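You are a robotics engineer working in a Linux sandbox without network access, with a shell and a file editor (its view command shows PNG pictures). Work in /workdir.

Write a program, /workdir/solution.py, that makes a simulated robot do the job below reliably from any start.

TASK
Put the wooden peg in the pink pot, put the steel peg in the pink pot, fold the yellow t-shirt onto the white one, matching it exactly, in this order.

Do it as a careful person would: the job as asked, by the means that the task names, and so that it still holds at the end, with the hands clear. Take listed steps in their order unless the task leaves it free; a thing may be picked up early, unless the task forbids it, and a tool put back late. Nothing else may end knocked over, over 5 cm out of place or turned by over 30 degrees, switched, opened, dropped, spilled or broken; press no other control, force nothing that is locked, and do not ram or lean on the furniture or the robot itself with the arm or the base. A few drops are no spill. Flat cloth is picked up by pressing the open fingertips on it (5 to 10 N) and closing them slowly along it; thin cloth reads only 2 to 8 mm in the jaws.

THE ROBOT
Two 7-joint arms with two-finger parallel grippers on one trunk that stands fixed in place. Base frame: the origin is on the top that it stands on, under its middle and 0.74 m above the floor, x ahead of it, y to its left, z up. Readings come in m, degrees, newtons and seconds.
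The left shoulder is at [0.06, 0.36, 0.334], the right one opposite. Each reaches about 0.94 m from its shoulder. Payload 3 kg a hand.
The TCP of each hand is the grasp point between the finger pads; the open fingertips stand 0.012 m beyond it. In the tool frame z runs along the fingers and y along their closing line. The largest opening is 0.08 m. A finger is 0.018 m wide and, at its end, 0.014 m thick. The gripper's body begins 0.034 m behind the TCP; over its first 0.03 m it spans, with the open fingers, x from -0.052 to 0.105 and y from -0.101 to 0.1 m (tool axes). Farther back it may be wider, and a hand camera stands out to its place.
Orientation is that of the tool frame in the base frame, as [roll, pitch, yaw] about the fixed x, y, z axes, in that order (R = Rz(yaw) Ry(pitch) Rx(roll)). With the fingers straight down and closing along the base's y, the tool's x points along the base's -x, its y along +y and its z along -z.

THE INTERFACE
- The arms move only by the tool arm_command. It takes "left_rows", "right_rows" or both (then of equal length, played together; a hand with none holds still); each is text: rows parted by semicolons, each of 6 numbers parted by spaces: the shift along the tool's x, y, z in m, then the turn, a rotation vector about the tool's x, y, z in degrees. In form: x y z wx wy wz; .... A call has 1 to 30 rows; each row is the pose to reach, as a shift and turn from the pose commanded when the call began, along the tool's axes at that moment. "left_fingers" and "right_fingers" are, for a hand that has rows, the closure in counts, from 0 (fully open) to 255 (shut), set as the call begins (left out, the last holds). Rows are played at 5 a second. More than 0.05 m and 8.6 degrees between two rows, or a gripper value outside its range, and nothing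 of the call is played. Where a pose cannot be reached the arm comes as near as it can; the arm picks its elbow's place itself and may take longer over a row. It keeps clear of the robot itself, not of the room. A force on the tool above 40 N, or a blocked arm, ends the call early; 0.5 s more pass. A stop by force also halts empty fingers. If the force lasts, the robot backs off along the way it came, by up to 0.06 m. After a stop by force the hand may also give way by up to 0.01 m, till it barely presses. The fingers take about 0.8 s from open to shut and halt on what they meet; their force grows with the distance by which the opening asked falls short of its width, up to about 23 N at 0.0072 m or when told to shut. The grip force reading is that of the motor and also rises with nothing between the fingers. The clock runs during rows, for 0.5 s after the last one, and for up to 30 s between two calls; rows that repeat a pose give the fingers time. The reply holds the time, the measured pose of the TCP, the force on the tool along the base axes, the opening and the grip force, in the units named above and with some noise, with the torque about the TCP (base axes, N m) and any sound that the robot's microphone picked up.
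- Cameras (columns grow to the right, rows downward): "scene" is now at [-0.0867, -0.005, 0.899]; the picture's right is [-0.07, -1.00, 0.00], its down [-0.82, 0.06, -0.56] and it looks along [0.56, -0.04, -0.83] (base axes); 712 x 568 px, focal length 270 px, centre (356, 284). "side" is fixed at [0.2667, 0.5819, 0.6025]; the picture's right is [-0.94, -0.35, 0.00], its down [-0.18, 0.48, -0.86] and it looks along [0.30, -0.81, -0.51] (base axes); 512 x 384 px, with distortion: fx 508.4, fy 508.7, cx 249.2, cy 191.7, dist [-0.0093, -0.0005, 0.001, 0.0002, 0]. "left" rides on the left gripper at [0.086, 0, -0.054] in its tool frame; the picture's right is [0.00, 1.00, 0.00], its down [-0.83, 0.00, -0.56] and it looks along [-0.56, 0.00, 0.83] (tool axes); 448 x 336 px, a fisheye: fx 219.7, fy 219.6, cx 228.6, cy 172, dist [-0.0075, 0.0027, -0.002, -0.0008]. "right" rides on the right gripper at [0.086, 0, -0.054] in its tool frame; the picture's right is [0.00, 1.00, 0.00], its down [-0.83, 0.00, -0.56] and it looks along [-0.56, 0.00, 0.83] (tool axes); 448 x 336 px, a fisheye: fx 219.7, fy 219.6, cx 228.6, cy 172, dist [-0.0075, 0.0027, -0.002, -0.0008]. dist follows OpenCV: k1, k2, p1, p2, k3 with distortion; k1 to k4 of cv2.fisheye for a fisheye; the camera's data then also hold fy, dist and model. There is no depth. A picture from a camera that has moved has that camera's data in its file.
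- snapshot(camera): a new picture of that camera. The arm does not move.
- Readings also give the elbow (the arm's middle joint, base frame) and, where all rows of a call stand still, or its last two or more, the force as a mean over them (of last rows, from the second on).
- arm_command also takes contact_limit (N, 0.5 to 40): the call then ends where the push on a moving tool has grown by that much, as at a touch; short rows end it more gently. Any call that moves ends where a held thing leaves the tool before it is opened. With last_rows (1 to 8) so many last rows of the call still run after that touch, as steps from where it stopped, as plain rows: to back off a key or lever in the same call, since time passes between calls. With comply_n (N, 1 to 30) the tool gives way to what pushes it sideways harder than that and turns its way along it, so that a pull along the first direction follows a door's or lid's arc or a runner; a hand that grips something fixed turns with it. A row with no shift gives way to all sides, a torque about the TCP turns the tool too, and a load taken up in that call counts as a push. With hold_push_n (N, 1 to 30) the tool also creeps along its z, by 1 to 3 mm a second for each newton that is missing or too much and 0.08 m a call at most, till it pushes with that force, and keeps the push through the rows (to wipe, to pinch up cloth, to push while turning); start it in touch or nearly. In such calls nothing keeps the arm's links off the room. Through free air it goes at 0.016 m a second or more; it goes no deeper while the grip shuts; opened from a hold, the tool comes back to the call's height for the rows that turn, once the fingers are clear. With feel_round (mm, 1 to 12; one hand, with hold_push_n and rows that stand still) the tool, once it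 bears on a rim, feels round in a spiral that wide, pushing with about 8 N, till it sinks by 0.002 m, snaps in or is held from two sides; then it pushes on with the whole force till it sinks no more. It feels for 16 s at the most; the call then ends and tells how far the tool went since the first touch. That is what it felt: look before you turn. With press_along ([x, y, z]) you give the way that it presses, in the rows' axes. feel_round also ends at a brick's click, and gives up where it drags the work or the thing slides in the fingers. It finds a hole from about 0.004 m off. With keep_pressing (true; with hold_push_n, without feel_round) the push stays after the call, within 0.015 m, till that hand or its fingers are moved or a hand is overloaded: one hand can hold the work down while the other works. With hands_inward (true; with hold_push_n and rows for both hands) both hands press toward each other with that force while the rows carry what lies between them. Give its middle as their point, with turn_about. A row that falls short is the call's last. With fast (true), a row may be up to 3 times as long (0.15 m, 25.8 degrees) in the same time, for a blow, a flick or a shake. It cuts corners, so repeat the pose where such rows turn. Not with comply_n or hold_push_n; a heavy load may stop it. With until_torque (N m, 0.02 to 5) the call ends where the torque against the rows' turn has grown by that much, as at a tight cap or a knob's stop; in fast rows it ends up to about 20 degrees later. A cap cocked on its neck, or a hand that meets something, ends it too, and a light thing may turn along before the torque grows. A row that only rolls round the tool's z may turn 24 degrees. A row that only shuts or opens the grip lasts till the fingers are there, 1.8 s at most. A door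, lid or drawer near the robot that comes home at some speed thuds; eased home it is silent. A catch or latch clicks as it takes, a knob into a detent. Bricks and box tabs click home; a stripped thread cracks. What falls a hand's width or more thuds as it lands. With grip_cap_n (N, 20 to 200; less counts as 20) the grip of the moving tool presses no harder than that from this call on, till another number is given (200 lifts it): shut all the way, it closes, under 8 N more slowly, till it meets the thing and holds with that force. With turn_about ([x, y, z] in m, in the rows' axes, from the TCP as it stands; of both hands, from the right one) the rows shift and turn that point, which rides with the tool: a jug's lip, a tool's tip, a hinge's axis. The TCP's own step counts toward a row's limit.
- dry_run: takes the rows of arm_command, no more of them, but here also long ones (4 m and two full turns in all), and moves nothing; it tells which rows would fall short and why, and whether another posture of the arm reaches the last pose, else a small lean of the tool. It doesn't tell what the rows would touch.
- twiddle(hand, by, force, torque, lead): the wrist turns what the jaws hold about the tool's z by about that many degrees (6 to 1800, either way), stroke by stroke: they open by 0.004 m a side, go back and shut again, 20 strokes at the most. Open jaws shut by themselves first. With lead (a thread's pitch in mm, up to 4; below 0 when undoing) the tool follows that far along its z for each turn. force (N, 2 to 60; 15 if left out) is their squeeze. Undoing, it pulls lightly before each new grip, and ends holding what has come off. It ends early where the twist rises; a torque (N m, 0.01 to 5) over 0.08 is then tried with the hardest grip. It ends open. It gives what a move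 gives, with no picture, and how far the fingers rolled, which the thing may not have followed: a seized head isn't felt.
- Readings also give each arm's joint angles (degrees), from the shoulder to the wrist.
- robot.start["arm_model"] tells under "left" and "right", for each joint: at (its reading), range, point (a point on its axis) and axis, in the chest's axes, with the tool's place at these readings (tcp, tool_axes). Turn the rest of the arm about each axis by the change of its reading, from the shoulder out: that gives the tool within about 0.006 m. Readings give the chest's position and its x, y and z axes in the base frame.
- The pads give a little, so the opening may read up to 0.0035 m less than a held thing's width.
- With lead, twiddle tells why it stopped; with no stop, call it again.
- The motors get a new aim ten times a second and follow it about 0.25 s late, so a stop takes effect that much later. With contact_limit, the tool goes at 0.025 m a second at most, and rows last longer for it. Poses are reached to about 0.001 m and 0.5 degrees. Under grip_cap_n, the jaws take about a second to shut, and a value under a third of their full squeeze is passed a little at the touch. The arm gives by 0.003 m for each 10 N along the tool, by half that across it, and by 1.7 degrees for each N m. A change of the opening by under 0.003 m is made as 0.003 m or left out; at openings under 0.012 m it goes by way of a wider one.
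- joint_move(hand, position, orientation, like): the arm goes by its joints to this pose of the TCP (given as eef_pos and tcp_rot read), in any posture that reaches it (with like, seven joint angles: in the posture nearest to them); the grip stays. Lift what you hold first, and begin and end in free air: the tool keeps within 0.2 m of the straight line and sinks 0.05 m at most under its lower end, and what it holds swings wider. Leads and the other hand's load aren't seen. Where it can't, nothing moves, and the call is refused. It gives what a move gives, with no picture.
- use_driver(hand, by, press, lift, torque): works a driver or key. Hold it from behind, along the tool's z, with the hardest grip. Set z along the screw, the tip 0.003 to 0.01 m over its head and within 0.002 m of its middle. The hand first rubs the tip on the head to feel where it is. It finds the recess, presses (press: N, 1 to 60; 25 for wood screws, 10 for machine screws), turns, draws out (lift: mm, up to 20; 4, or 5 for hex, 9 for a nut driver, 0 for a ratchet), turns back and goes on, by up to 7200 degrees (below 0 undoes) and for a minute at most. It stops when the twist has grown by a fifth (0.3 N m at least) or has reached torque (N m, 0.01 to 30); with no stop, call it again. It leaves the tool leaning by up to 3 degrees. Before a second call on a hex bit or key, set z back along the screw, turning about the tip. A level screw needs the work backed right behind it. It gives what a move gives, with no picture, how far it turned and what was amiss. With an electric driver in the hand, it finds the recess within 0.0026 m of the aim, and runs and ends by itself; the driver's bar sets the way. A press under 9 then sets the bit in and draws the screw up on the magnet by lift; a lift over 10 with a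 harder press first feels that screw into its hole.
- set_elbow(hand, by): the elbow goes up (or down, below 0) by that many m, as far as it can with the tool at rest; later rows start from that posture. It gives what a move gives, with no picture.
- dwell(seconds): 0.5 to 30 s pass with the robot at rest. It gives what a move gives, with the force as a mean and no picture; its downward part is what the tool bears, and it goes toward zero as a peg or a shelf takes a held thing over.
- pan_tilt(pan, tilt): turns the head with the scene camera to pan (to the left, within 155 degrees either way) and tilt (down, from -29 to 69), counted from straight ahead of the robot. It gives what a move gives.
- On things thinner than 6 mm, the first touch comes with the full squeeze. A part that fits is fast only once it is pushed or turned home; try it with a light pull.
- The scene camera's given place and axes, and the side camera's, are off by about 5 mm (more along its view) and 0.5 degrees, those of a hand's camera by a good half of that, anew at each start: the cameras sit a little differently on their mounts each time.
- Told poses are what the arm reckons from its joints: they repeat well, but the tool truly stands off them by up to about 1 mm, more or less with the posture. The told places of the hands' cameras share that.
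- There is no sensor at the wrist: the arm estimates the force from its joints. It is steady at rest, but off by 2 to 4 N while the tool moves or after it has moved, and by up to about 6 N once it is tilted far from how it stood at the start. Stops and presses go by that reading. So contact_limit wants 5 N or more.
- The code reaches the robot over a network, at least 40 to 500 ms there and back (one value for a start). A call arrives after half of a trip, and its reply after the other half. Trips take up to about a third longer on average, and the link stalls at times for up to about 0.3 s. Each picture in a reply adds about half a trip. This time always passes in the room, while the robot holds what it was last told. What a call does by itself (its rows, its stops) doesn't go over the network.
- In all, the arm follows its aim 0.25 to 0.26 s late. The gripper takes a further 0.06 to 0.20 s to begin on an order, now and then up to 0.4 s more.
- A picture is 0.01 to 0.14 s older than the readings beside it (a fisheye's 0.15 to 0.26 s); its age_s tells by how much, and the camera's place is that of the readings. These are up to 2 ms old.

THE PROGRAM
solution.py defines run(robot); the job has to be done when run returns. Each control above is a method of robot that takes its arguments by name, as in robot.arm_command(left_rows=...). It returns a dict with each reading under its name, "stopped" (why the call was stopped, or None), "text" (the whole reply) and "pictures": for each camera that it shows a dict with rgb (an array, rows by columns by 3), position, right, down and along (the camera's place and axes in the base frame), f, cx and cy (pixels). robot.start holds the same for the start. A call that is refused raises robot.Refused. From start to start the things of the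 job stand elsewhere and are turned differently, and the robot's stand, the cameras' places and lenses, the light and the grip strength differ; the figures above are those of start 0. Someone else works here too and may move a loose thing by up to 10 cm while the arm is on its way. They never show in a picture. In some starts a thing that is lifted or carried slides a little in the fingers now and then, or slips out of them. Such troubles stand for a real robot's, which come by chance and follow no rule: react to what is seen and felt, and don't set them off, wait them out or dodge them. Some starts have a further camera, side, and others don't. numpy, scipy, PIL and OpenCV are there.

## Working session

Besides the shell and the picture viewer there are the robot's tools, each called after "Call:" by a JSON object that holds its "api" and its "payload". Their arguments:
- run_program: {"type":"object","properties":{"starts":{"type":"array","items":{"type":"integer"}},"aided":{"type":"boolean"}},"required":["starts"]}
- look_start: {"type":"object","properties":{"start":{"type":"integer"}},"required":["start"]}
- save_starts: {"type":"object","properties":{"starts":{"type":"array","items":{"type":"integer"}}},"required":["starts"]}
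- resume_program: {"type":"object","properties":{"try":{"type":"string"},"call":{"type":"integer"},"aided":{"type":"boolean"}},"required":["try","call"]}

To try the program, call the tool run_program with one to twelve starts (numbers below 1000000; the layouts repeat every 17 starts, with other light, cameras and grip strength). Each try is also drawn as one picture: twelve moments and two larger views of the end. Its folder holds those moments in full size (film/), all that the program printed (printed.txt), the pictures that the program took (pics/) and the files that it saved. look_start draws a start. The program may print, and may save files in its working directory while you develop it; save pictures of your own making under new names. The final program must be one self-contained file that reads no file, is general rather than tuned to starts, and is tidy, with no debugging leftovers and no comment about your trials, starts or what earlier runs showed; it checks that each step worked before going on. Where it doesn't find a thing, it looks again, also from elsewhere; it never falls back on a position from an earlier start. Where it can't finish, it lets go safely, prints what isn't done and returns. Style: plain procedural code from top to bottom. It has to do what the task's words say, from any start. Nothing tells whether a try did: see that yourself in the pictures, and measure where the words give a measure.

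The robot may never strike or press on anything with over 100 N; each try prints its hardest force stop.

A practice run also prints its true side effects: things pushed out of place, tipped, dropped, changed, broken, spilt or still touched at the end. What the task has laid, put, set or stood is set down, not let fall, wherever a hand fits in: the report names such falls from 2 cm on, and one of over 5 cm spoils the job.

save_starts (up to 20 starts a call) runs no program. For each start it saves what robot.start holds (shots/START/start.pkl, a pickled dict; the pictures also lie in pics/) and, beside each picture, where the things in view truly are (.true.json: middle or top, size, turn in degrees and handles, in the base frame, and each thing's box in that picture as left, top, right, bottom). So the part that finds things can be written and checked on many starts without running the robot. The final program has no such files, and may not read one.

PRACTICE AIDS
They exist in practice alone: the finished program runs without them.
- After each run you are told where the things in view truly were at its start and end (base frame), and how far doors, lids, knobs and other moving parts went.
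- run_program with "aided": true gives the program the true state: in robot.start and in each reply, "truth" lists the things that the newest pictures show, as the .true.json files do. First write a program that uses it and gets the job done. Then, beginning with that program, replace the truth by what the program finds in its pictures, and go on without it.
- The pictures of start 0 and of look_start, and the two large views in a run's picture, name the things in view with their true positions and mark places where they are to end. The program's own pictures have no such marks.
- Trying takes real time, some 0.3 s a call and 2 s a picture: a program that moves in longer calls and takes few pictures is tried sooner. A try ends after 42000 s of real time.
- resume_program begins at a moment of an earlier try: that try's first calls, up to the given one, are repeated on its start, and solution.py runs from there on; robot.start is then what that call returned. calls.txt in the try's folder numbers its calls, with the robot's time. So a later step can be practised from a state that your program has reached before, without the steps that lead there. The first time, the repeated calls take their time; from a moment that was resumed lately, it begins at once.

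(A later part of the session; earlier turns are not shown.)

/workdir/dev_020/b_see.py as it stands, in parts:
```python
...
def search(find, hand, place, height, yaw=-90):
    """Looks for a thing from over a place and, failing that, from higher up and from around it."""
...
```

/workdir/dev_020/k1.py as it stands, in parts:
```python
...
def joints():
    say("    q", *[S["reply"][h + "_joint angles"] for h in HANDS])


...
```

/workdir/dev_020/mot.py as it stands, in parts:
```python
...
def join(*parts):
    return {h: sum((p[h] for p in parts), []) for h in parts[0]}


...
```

View /workdir/v/m.png

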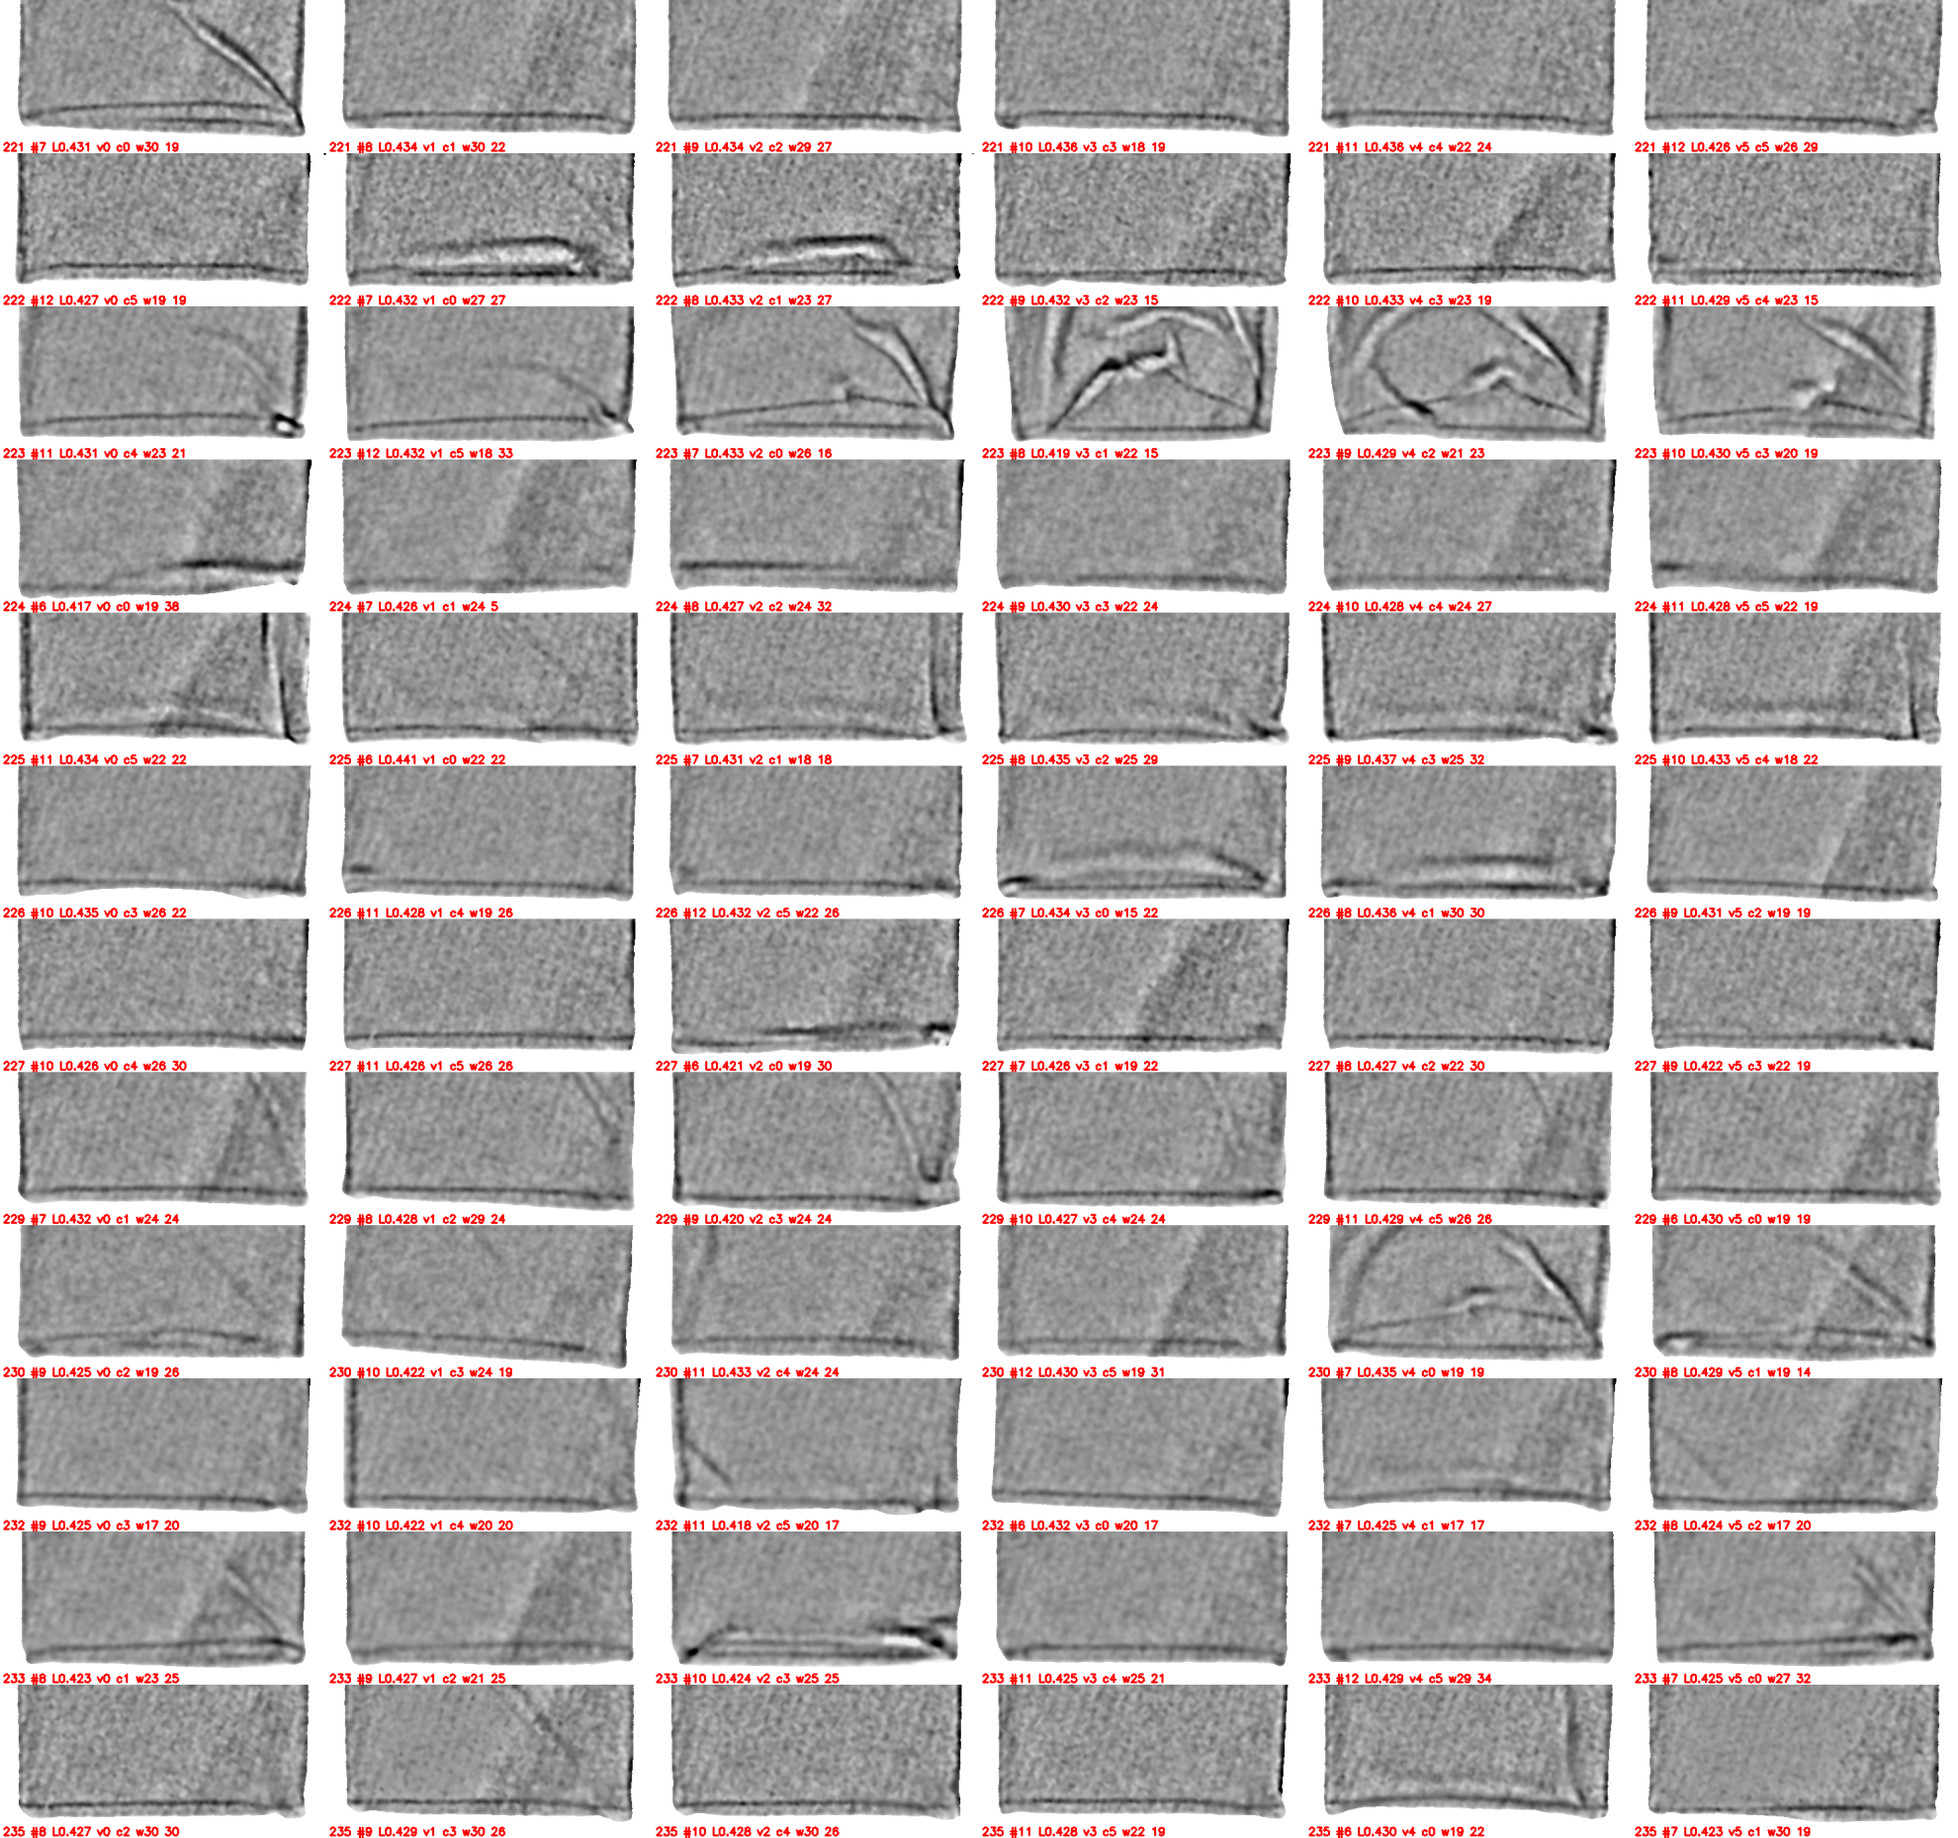

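```bash
cd /workdir; python3 - <<'EOF'
import re,glob,numpy as np
SH={'l':np.array([0.06,0.36]),'r':np.array([0.06,-0.36])}
rows=[]
for d in sorted(glob.glob('/workdir/runs/023_*')+glob.glob('/workdir/runs/021_*')+glob.glob('/workdir/runs/018_*')):
    L=open(d+'/log.txt').read().split('\n')
    J={l.split()[0]:l for l in open(d+'/joints.txt').read().split('\n') if l}
    T=[l.split()[0] for l in open(d+'/joints.txt').read().split('\n') if l]
    for i,l in enumerate(L):
        if l.startswith('[pressed]'):
            t=re.search(r't=(\S+)',l)[1]
            j=next(k for k in range(i,len(L)) if L[k].startswith('[shut]')); ts=re.search(r't=(\S+)',L[j])[1]
            st=re.findall(r'stopped in row (\d+) \((\w)\w+ hand\).*? at (\d+) N',' '.join(L[i-2:j]))
            for h,p,q,pj,sj in zip('lr',l.split('|')[1:],L[j].split('|')[1:],J[t].split('|')[1:],J[ts].split('|')[1:]):
                v=p.split(); pos=np.array(v[1:4],float)
                if pos[2]>0.03: continue
                r=np.linalg.norm(pos[:2]-SH[h]); mine=sorted({(a,c) for a,b,c in st if b==h})
                rows.append((d[-3:],h,r,pos[2],bool(mine),float(pj.split()[-2])))
                if mine and d[-12:-9]!='xxx': print(d[-3:],h,'r %.3f'%r,mine,' '.join(v[1:]),'| q',' '.join(pj.split()[8:]),'->',' '.join(sj.split()[8:]))
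for h in 'lr':
  for lo,hi in ((0.25,0.32),(0.32,0.335),(0.335,0.35),(0.35,0.37),(0.37,0.42),(0.42,0.6),(0.6,0.9)):
    s=[x for x in rows if x[1]==h and lo<=x[2]<hi]
    if s: print(h,lo,hi,len(s),sum(x[4] for x in s),'q6 %.0f'%np.mean([x[5] for x in s]))
EOF
grep -h "force on the tool" runs/023_start229/log.txt | head -2; grep -n "force" runs/023_start229/calls.txt | head
```

```text
153 r r 0.316 [('4', '54')] 0.318 -0.177 0.015 24 -0 0 F[-0.1, 1.2, 6.2] w0.0376 | q 34 18 1 167 -1 -4 12 -> 36 18 2 166 -0 -4 13
154 l r 0.361 [('4', '58')] 0.413 0.284 0.015 -141 -0 0 F[-1.2, 1.0, 4.9] w0.0374 | q 12 20 1 160 2 0 -130 -> 14 20 0 157 2 2 -129
208 r r 0.332 [('4', '50')] 0.357 -0.212 0.016 30 0 0 F[0.3, -0.8, 4.6] w0.0377 | q 28 18 2 164 17 -2 -16 -> 31 18 2 164 18 -2 -14
218 r r 0.337 [('4', '52')] 0.358 -0.203 0.015 34 0 0 F[0.8, -0.5, 2.1] w0.0378 | q 27 18 1 163 1 -2 -7 -> 30 18 0 164 2 -2 -5
221 l r 0.315 [('8', '64')] 0.192 0.074 0.015 -62 0 0 F[0.3, 0.3, 1.5] w0.0347 | q 67 18 4 166 21 -4 -12 -> 65 18 4 166 20 -4 -14
221 l r 0.316 [('1', '61')] 0.192 0.073 0.015 -62 0 0 F[-4.8, 6.1, 40.1] w0.0342 | q 69 18 6 164 40 -4 -26 -> 70 18 5 164 40 -4 -26
221 l r 0.319 [('1', '48')] 0.187 0.067 0.016 -64 0 0 F[-0.1, 0.2, 2.8] w0.0286 | q 67 17 -2 166 -4 -4 6 -> 67 18 -1 166 -4 -3 6
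222 l r 0.341 [('3', '63')] 0.154 0.032 0.015 -50 0 0 F[0.6, -0.3, 2.7] w0.0350 | q 71 19 -1 162 -15 -1 36 -> 73 19 -3 162 -16 -1 36
222 l r 0.345 [('1', '46')] 0.158 0.029 0.015 -52 0 0 F[0.5, -1.5, 1.5] w0.0285 | q 74 19 -0 162 0 -1 22 -> 74 19 -0 162 0 -1 22
222 l r 0.343 [('4', '51')] 0.148 0.028 0.015 -50 -0 0 F[0.6, 0.1, 4.6] w0.0285 | q 71 19 -1 162 -18 -0 38 -> 70 19 -2 162 -19 -1 37
222 l r 0.342 [('4', '51')] 0.155 0.031 0.014 -50 0 0 F[-3.3, 2.4, 21.6] w0.0353 | q 72 19 -2 162 -19 -1 38 -> 69 18 -2 163 -19 -1 36
222 l r 0.340 [('1', '46')] 0.145 0.031 0.015 -48 0 0 F[0.0, -2.0, 3.1] w0.0353 | q 74 18 -1 163 -12 -1 36 -> 74 18 -2 163 -12 -1 36
223 l r 0.306 [('3', '55')] 0.193 0.084 0.015 -63 0 0 F[-0.7, 0.8, 4.2] w0.0349 | q 66 17 -4 168 -11 -5 10 -> 64 17 -4 168 -12 -5 8
223 l r 0.336 [('8', '62')] 0.208 0.058 0.015 -66 0 1 F[1.1, 1.2, 2.2] w0.0284 | q 64 19 -4 163 -19 -2 13 -> 62 19 -4 163 -20 -3 12
223 l r 0.326 [('1', '52')] 0.209 0.070 0.015 -65 0 0 F[1.6, 1.1, 2.5] w0.0355 | q 61 18 -4 164 -24 -3 15 -> 60 18 -3 164 -24 -2 15
223 l r 0.308 [('2', '56')] 0.201 0.086 0.016 -67 0 -0 F[-0.2, 0.4, 2.5] w0.0350 | q 63 17 -4 168 -15 -6 7 -> 63 18 -5 168 -15 -6 7
223 l r 0.310 [('2', '56')] 0.203 0.085 0.015 -66 1 0 F[2.3, 1.2, 4.2] w0.0018 | q 63 18 -5 168 -15 -6 7 -> 63 18 -5 168 -15 -6 7
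224 l r 0.323 [('3', '56')] 0.194 0.066 0.015 -64 -0 0 F[-1.2, 0.7, 1.3] w0.0348 | q 66 18 -2 166 -4 -3 5 -> 64 18 -2 166 -5 -4 3
224 l r 0.325 [('8', '66')] 0.188 0.061 0.016 -66 0 1 F[-1.0, 1.6, 1.5] w0.0351 | q 69 18 -1 165 3 -3 -1 -> 67 18 -1 165 2 -4 -3
224 l r 0.330 [('1', '65')] 0.190 0.057 0.014 -64 0 -0 F[-3.2, 3.9, 24.4] w0.0281 | q 68 18 2 164 13 -3 -6 -> 70 18 1 164 13 -3 -6
224 r r 0.317 [('4', '57')] 0.328 -0.190 0.015 118 -0 -0 F[0.7, 0.8, 6.4] w0.0354 | q 31 18 -5 165 -27 -4 -65 -> 28 18 -2 163 -27 -2 -66
225 r r 0.326 [('4', '65')] 0.348 -0.208 0.015 122 0 -0 F[0.9, 1.8, 3.4] w0.0346 | q 28 18 1 165 5 -3 -98 -> 29 19 0 163 5 -2 -98
225 r r 0.319 [('2', '49')] 0.344 -0.214 0.015 122 0 -0 F[-1.1, 0.6, 11.0] w0.0281 | q 27 18 3 166 12 -4 -104 -> 27 18 3 166 12 -5 -104
225 r r 0.326 [('2', '49'), ('4', '53')] 0.350 -0.211 0.015 122 -0 -0 F[0.2, 1.0, 6.0] w0.0349 | q 28 18 2 165 12 -3 -103 -> 30 19 1 163 11 -1 -103
226 l r 0.309 [('2', '52')] 0.197 0.083 0.014 -66 0 1 F[-1.8, 2.9, 35.8] w0.0352 | q 66 18 -10 166 -34 -5 24 -> 66 18 -11 166 -34 -5 24
229 l r 0.316 [('8', '78')] 0.199 0.076 0.014 -64 1 1 F[0.0, -1.2, 3.6] w0.0348 | q 67 18 -10 165 -32 -5 25 -> 64 18 -10 165 -33 -5 23
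230 l r 0.336 [('3', '52')] 0.186 0.049 0.015 -63 -0 0 F[-0.2, 0.5, 4.2] w0.0286 | q 67 18 -2 163 -11 -2 14 -> 67 18 -2 163 -12 -2 12
230 l r 0.335 [('3', '52')] 0.192 0.052 0.015 -63 0 -0 F[-1.0, -1.0, 4.0] w0.0350 | q 65 18 -1 164 -11 -2 12 -> 64 18 -2 164 -12 -2 11
230 r r 0.311 [('4', '53')] 0.319 -0.187 0.015 116 -0 -0 F[-0.9, 1.9, 3.7] w0.0350 | q 34 17 -3 167 -10 -5 -75 -> 32 18 -2 165 -11 -3 -75
230 l r 0.336 [('4', '67')] 0.196 0.053 0.015 -63 0 0 F[-0.3, -2.1, 4.4] w0.0348 | q 63 19 -3 163 -24 -2 22 -> 60 19 -2 163 -25 -2 20
232 l r 0.335 [('4', '51')] 0.193 0.052 0.014 -57 0 0 F[-0.1, -0.1, 4.5] w0.0353 | q 62 19 -3 162 -32 -1 34 -> 59 19 -3 162 -32 -1 32
232 l r 0.347 [('8', '56')] 0.193 0.040 0.015 -58 0 0 F[-0.5, -0.5, 1.4] w0.0284 | q 60 19 -0 160 -31 1 34 -> 59 19 -1 160 -32 0 33
232 r r 0.330 [('4', '51')] 0.346 -0.196 0.015 122 0 -0 F[-0.4, -1.5, 5.8] w0.0356 | q 29 18 1 165 3 -3 -95 -> 30 19 0 162 3 -2 -94
233 l r 0.352 [('2', '59')] 0.190 0.033 0.015 -58 -0 0 F[-1.1, 3.0, 3.3] w0.0355 | q 61 19 1 160 -27 1 30 -> 63 20 -1 160 -27 1 31
233 l r 0.344 [('3', '54')] 0.192 0.042 0.015 -59 -0 0 F[-1.5, 2.2, 3.0] w0.0347 | q 63 19 -0 162 -19 -0 23 -> 62 19 -1 162 -19 -0 22
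233 r r 0.310 [('4', '58')] 0.323 -0.195 0.015 120 -0 -0 F[-1.0, -1.2, 3.1] w0.0355 | q 33 17 0 168 2 -5 -89 -> 33 18 -0 166 2 -4 -89
233 r r 0.313 [('4', '69')] 0.327 -0.197 0.015 120 -0 -0 F[-1.0, -0.5, 5.7] w0.0290 | q 32 17 0 167 2 -5 -90 -> 30 18 1 166 1 -4 -91
233 l r 0.339 [('1', '56')] 0.192 0.048 0.015 -59 0 0 F[-1.6, 1.4, 2.1] w0.0353 | q 60 19 -1 161 -34 -0 34 -> 61 19 -2 161 -34 -0 34
235 r r 0.326 [('4', '49')] 0.340 -0.194 0.015 122 -0 -0 F[-1.2, -0.1, 4.6] w0.0289 | q 30 18 -2 165 -8 -4 -85 -> 30 18 -1 164 -8 -2 -85
235 l r 0.342 [('1', '48')] 0.196 0.046 0.015 -58 0 0 F[-3.6, 1.1, 10.6] w0.0348 | q 67 19 -0 163 -2 -2 10 -> 68 18 -1 163 -2 -2 10
235 r r 0.336 [('4', '49')] 0.349 -0.188 0.015 122 -0 -0 F[0.6, 0.3, 1.8] w0.0019 | q 30 18 -1 164 -8 -2 -85 -> 30 18 -1 164 -8 -2 -85
235 l r 0.349 [('4', '62')] 0.193 0.037 0.015 -56 -0 0 F[-2.9, 0.9, 1.3] w0.0348 | q 80 20 -4 159 37 2 -16 -> 77 20 -3 160 37 1 -19
235 r r 0.325 [('2', '48')] 0.344 -0.202 0.015 123 0 -0 F[-1.7, 1.7, 3.0] w0.0355 | q 29 18 1 165 4 -3 -97 -> 30 18 0 165 4 -4 -96
235 l r 0.349 [('3', '63')] 0.187 0.035 0.015 -57 0 0 F[-3.1, 1.2, 1.8] w0.0285 | q 70 19 -1 161 1 -0 11 -> 69 19 -0 162 1 -1 10
l 0.25 0.32 24 8 q6 0
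l 0.32 0.335 13 4 q6 -2
l 0.335 0.35 37 16 q6 -0
l 0.35 0.37 23 2 q6 1
l 0.37 0.42 53 0 q6 6
l 0.42 0.6 71 0 q6 11
l 0.6 0.9 17 0 q6 42
r 0.25 0.32 40 6 q6 -3
r 0.32 0.335 48 6 q6 -3
r 0.335 0.35 14 2 q6 -1
r 0.35 0.37 10 0 q6 2
r 0.37 0.42 10 0 q6 5
r 0.42 0.6 74 0 q6 17
r 0.6 0.9 43 0 q6 35
   resync left [0.0020 0.0010 0.0020 -0.050 0.600 0.900] stopped in row 8 (left hand): the force on the tool passed its limit at 78 N (the readings are from after the stop); the commanded pose is now the measured one [left joints allow a turn about the tool's z of: [270.0, -170.0]]
   resync right [0.000 0.000 0.0030 0.050 -0.000 -0.400] stopped in row 8 (left hand): the force on the tool passed its limit at 78 N (the readings are from after the stop); the commanded pose is now the measured one [left joints allow a turn about the tool's z of: [270.0, -170.0]]
```

```bash
cd /workdir; wc -l dev/a_base.py dev/b_see.py dev/c_plan.py dev/d_pegs.py dev/e_shirt.py dev/z_debug.py; cat dev/a_base.py; cat dev/z_debug.py
```

```text
  289 dev/a_base.py
  260 dev/b_see.py
  116 dev/c_plan.py
  102 dev/d_pegs.py
  382 dev/e_shirt.py
   57 dev/z_debug.py
 1206 total
"""Puts two pegs in a pot, then folds a t-shirt and lays it on a pile of folded ones.

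A hand's pose is [x, y, z, yaw, pitch, roll] in the base frame: fingers down, closing along yaw + 90,
the fingertips leaning toward yaw by pitch and to its left by roll. Lengths are in m, angles in degrees.
"""
import cv2
import numpy as np
from scipy import ndimage
from scipy.spatial.transform import Rotation

HANDS = ("left", "right")
SIDE = {"left": 1, "right": -1}
SHOULDER = {"left": np.array([0.06, 0.36]), "right": np.array([0.06, -0.36])}
MAST = np.zeros(2)
CAMERA = np.array([0.086, 0, -0.054])
WRIST = 0.21
TIP = 0.012

POT_RADIUS, POT_TOP = 0.055, 0.051
PEG_SIZE = np.array([0.072, 0.017, 0.016])
PILE_SIZE, PILE_TOP = np.array([0.229, 0.189]), 0.042
PILE_OUTLINE = [(0.108, 0), (0.103, 0.07), (0.09, 0.083), (0, 0.088), (-0.083, 0.09), (-0.094, 0.06), (-0.104, 0.042), (-0.097, 0)]
SHIRT_LENGTH, SHIRT_WIDTH, SLEEVE_SPAN = 0.425, 0.312, 0.452
SHIRT_OUTLINE = [(0, 0.159), (0.255, 0.161), (0.26, 0.195), (0.32, 0.196), (0.378, 0.167), (0.43, 0.05), (0.417, 0)]
FLAW_LIMITS = np.array([0.0008, 0.0006, 0.0045])
HEM_GRIP = 0.142
PACKET_GRIP = 0.071

CELL = 0.002
GRID = np.stack(np.meshgrid(np.arange(-0.2, 1.0, CELL), np.arange(-0.9, 1.0, CELL), indexing="ij"), -1)

S = {}


# ---------------------------------------------------------------- geometry

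def other(hand):
    return HANDS[1 - HANDS.index(hand)]


def unit(angle):
    return np.array([np.cos(np.radians(angle)), np.sin(np.radians(angle))])


def heading(vector):
    return np.degrees(np.arctan2(vector[1], vector[0]))


def wrap(angle, period=360.0):
    return (angle + period / 2) % period - period / 2


def distance(a, b):
    return np.linalg.norm(np.asarray(a)[..., :2] - np.asarray(b)[..., :2], axis=-1)


def local(points, origin, angle):
    """Points as (along, to the left of) a heading."""
    return (points - origin) @ np.array([unit(angle), unit(angle + 90)]).T


def placed(points, origin, angle):
    return origin + np.asarray(points, float) @ np.array([unit(angle), unit(angle + 90)])


def mirrored(points):
    return [(s, side * t) for s, t in points for side in (1, -1)]


def span(points, axis, at, half=0.006):
    """Least and greatest of one coordinate, among the points whose other one is nearest to a value."""
    off = np.abs(points[:, 1 - axis] - at)
    values = points[off < off.min() + half, axis]
    return np.array([values.min(), values.max()])


def box_of(points, angle, search):
    """The tightest rectangle near a heading: middle, heading, [length, width]."""
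    boxes = [(a, *np.percentile(local(points, 0, a), [1.5, 98.5], axis=0)) for a in angle + np.arange(-search, search + 1.0)]
    angle, low, high = min(boxes, key=lambda box: np.prod(box[2] - box[1]))
    return placed((low + high) / 2, 0, angle), angle, (high - low) / 0.97


def axes(pose):
    return Rotation.from_euler("ZYX", [pose[3], -pose[4], pose[5]], degrees=True).as_matrix() @ np.diag([-1.0, 1.0, -1.0])


def lean(yaw, toward, angle):
    """Pitch and roll that lean the fingertips toward a heading."""
    return angle * unit(toward - yaw)


def eased(poses, nearest=0.345):
    """The hands' poses, leaned so that no wrist is too near its shoulder or too far from it. Close hands give way together."""
    leaned = {h: np.array(pose, float) for h, pose in poses.items()}
    for hand, pose in poses.items():
        wrist = distance(pose[:3] - WRIST * axes(pose)[:, 2], SHOULDER[hand])
        excess = wrist - np.clip(wrist, nearest, 0.76 - max(0, pose[2] - 0.15) ** 2)
        angle = np.degrees(np.arcsin(np.clip(excess / WRIST, -0.45, 0.6)))
        for h in poses:
            if h == hand or excess < 0 and distance(poses[h], pose) < 0.2:
                leaned[h][4:] += lean(poses[h][3], heading(pose[:2] - SHOULDER[hand]), angle)
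    return leaned


def wound(hand, yaw, place):
    """The yaw plus the whole turns that bring the last joint nearest to the middle of its range."""
    middle = heading(place[:2] - SHOULDER[hand]) - SIDE[hand] * 45
    return middle + wrap(yaw - middle)


def twist_cost(hand, yaw, place):
    """By how much the last joint would pass the safe part of its range."""
    return max(0, abs(yaw - heading(place[:2] - SHOULDER[hand]) + SIDE[hand] * 45) - 143)


def outward_yaws(across):
    return {"left": across - 180, "right": across}


def pair(middle, across, half, z, tilt=0):
    """Both hands side by side, cameras outward; across is the heading from the right hand to the left."""
    return eased({h: [*(middle + SIDE[h] * half * unit(across)), z, yaw, *lean(yaw, across - 90, tilt)] for h, yaw in outward_yaws(across).items()})


def camera_pose(hand, place, height, yaw):
    """The pose, at about that yaw, in which the hand's camera looks down on a place with the wrist clear of the robot."""
    def crowding(turn):
        wrist = place + 0.135 * unit(yaw + turn)
        return max(0, 0.26 - distance(wrist, SHOULDER[other(hand)]), 0.22 - distance(wrist, MAST)) + 1e-4 * abs(turn)

    pose = np.array([*place, height, wound(hand, yaw + min(range(-180, 180, 15), key=crowding), place), -21, 0])
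    pose[:3] -= axes(pose) @ CAMERA
    return eased({hand: pose})[hand]


# ---------------------------------------------------------------- moving

def measured(hand):
    reply = S["reply"]
    turn = Rotation.from_euler("xyz", reply[hand + "_tcp_rot"], degrees=True).as_matrix() @ np.diag([-1.0, 1.0, -1.0])
    yaw, pitch, roll = Rotation.from_matrix(turn).as_euler("ZYX", degrees=True)
    place = np.array(reply[hand + "_eef_pos"], float)
    near = heading(place[:2] - SHOULDER[hand]) + SIDE[hand] * reply[hand + "_joint angles"][6]
    return np.array([*place, near + wrap(yaw - near), -pitch, roll])


def jaws(hand):
    return S["reply"][hand + "_gripper_width"]


def note(reply):
    """Keeps the reply; a hand that stopped or fell short goes on from where it is."""
    S["reply"] = reply
    trace(reply)  # DEBUG
    for hand in HANDS:
        now = measured(hand)
        off = np.abs(now - S["aim"][hand])
        slack = 3 if now[2] < 0.09 else 1
        if reply.get("stopped") and hand in S["moving"] or off[:3].max() > 0.004 * slack or off[3:].max() > 1.8 * slack:
            say("   resync", hand, (now - S["aim"][hand]).round(3), reply.get("stopped"), remarks(reply))
            S["aim"][hand] = now


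def between(hand, a, b, part, swing):
    """The pose part of the way from a to b; with swing, on an arc about the shoulder."""
    pose = a + (b - a) * part
    if swing:
        first, last = heading(a[:2] - SHOULDER[hand]), heading(b[:2] - SHOULDER[hand])
        radius = distance(a, SHOULDER[hand]) * (1 - part) + distance(b, SHOULDER[hand]) * part
        pose[:2] = SHOULDER[hand] + unit(first + part * wrap(last - first)) * radius
    return pose


def rows_to(legs, speed=0.22, after=None, swing=False):
    """Rows of poses, five a second, through the legs; rows and legs are lists of {hand: pose}."""
    rows = list(after or [])
    for leg in legs:
        start = rows[-1] if rows else S["aim"]
        at = lambda part: {h: between(h, start[h], np.array(leg[h], float), part, swing) for h in leg}
        steps = 10 * np.diff([list(at(part).values()) for part in np.linspace(0, 1, 11)], axis=0)
        seconds = max(0.2, np.linalg.norm(steps[..., :3], axis=-1).max() / speed, np.linalg.norm(steps[..., 3:], axis=-1).max() / 38)
        count = int(np.ceil(seconds * 5 - 1e-6))
        rows += [at(k / count) for k in range(1, count + 1)]
    return rows


def rows_in_place(hands, count, shift=None):
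    """Rows that give the jaws time, with a small shift in the first two."""
    return [{h: S["aim"][h] + [*(shift[h] * min(1, k / 2) if shift else np.zeros(3)), 0, 0, 0] + [0, 0, 0.0003 * (1 - k % 2), 0, 0, 0] for h in hands}
            for k in range(1, count + 1)]


def as_arguments(rows):
    """Rows as the robot takes them: text, in the axes of each tool as it stands."""
    arguments = {}
    for hand in rows[0]:
        origin, back = S["aim"][hand], axes(S["aim"][hand]).T
        steps = [(*back @ (row[hand] - origin)[:3], *Rotation.from_matrix(back @ axes(row[hand])).as_rotvec(degrees=True)) for row in rows]
        arguments[hand + "_rows"] = "; ".join("%.5f %.5f %.5f %.3f %.3f %.3f" % step for step in steps)
    return arguments


def in_reach(legs):
    """Whether the arms can follow the legs without meeting each other or their limits."""
    reply = S["robot"].dry_run(**as_arguments(rows_to(legs, 0.245)[:30]))
    say("   dry", reply["text"][:150])
    return "fall short" not in reply["text"]


def play(rows, opening=None, **options):
    """Plays rows in as few calls as may be. False if the robot stopped them."""
    S["moving"] = list(rows[0])
    while rows:
        count = min(30, len(rows))
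        while count > 1 and any(abs(row[h][3] - S["aim"][h][3]) > 165 for row in rows[:count] for h in row):
            count -= 1
        fingers = {hand + "_fingers": int(round(255 * (1 - opening / 0.08))) for hand in rows[0] if opening is not None}
        reply = S["robot"].arm_command(**as_arguments(rows[:count]), **fingers, **options)
        end = rows[count - 1]
        S["aim"].update(end)
        note(reply)
        if reply["stopped"]:
            return False
        rows = rows[count:]
        if rows and any(S["aim"][h] is not end[h] for h in end):
            rows = rows_to(rows[:1]) + rows[1:]
    return True


def move(legs, opening=None, speed=0.22, **options):
    return play(rows_to(legs, speed), opening, **options)


def shifted(hands, shift, up):
    return {h: S["aim"][h] + [*shift, up, 0, 0, 0] for h in hands}


def arrived(goals):
    return all(np.linalg.norm(measured(h)[:3] - pose[:3]) < 0.01 for h, pose in goals.items())


def unwind(hand, pose):
    """Goes to a pose by the joints, into the plain posture that has the elbow over the line from shoulder to wrist."""
    wrist = (pose[:3] - WRIST * axes(pose)[:, 2])[:2] - SHOULDER[hand]
    upper, elbow, lower = (np.interp(np.linalg.norm(wrist), [0.33, 0.76], ends) for ends in ((-12, 50), (166, 75), (27, 60)))
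    like = [-SIDE[hand] * heading(wrist), upper, 0, elbow, 0, lower, np.clip(SIDE[hand] * (pose[3] - heading(wrist)), -205, 115)]
    turn = Rotation.from_matrix(axes(pose)).as_euler("xyz", degrees=True)
    try:
        reply = S["robot"].joint_move(hand=hand, position=pose[:3].tolist(), orientation=turn.tolist(), like=np.array(like).tolist())
    except S["robot"].Refused:
        say("   refused", hand, pose, __import__("sys").exc_info()[1])
        return
    say("   unwind", hand, S["reply"][hand + "_joint angles"], reply[hand + "_joint angles"])
    S["aim"][hand], S["moving"] = pose, [hand]
    note(reply)


def travel(goals, opening=None):
    """Through free air. Arms that are in each other's way go in turn; high up, an elbow that swung aside is set straight."""
    goals = {h: np.array(pose, float) for h, pose in goals.items()}
    play(rows_to([goals], swing=True), opening)
    for again in (False, True):
        for hand in sorted(goals, key=SIDE.get):
            there = arrived({hand: goals[hand]})
            if min(goals[hand][2], S["aim"][hand][2]) > 0.165 and (not there or not again and abs(S["reply"][hand + "_joint angles"][2]) > 32):
                unwind(hand, goals[hand])
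            if not arrived({hand: goals[hand]}):
                play(rows_to([{hand: goals[hand]}], swing=True), opening)
    return arrived(goals)


def parked(hand, work=None):
    """A pose ahead of the hand's shoulder, or farther out if the other hand works near that shoulder."""
    outward = 25 if work is not None and distance(work, SHOULDER[hand]) < 0.32 else -5
    return np.array([*SHOULDER[hand] + 0.42 * unit(SIDE[hand] * outward), 0.3, S["aim"][hand][3], 0, 0])


def snap(camera):
    return keep(camera, S["robot"].snapshot(camera=camera))["pictures"][camera]


def look(hand, place, height, yaw):
    """A picture from over a place, with the other arm out of the way."""
    if distance(S["aim"]["left"], S["aim"]["right"]) < 0.2:
        travel({other(hand): parked(other(hand), place)})
    travel({hand: camera_pose(hand, place, height, yaw), other(hand): parked(other(hand), place)}, 0.08)
    S["last look"] = snap(hand)
    return S["last look"]


import os, time, pickle
T0 = time.time()
try:
    KEY = int(os.getcwd().split("start")[-1])
except ValueError:
    KEY = -1


def P(name, default):
    return VARIANTS.get(KEY, {}).get(name, VARIANTS.get("all", {}).get(name, default))


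def brief(x):
    if isinstance(x, dict):
        return "{" + " ".join("%s:%s" % (k, brief(v)) for k, v in x.items() if k not in ("points", "mask")) + "}"
        return "[" + " ".join(brief(v) for v in x) + "]"
    if isinstance(x, (float, np.floating)):
        return "%.0f" % x if abs(x) > 3 else "%.4f" % x if abs(x) < 0.005 and x else "%.3f" % x
    return str(x)


def say(*a):
    with open("log.txt", "a") as f:
        print(*map(brief, a), file=f)


def tell(tag=""):
    r = S["reply"]
    say("[%s] t=%.1f real=%.0f" % (tag, r["time_s"], time.time() - T0),
        *["| %s %s F%s w%.4f" % (h[0], " ".join("%.3f" % v if i < 3 else "%.0f" % v for i, v in enumerate(measured(h))), r[h + "_wrist_force"], r[h + "_gripper_width"]) for h in HANDS])


def remarks(reply):
    return [x[:170] for x in reply["text"].split("\n") if not x.startswith(("left_", "right_", "time_s", "chest", "head", "truth"))][:1]


def keep(camera, reply):
    S["snap"] = reply
    S["n"] = S.get("n", 0) + 1
    pickle.dump(dict(cam=reply["pictures"][camera], truth=reply.get("truth"), tag=camera, aim=dict(S["aim"]), t=S["reply"]["time_s"]), open("shot%03d_%s.pkl" % (S["n"], camera), "wb"))
    with open("log.txt", "a") as f:
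        f.write("#%d" % S["n"])
    return reply


def truth(name):
    for t in S.get("snap", {}).get("truth", None) or []:
        if t["name"].startswith(name):
            return {k: v for k, v in t.items() if k not in ("box", "size", "foot_top_z", "name", "corners")}


def trace(reply):
    with open("joints.txt", "a") as f:
        print("%.1f" % reply["time_s"], *["| %s %s q %s" % (h[0], " ".join("%.3f" % v if i < 3 else "%.0f" % v for i, v in enumerate(measured(h))), " ".join("%.0f" % v for v in reply[h + "_joint angles"])) for h in HANDS], file=f)
```

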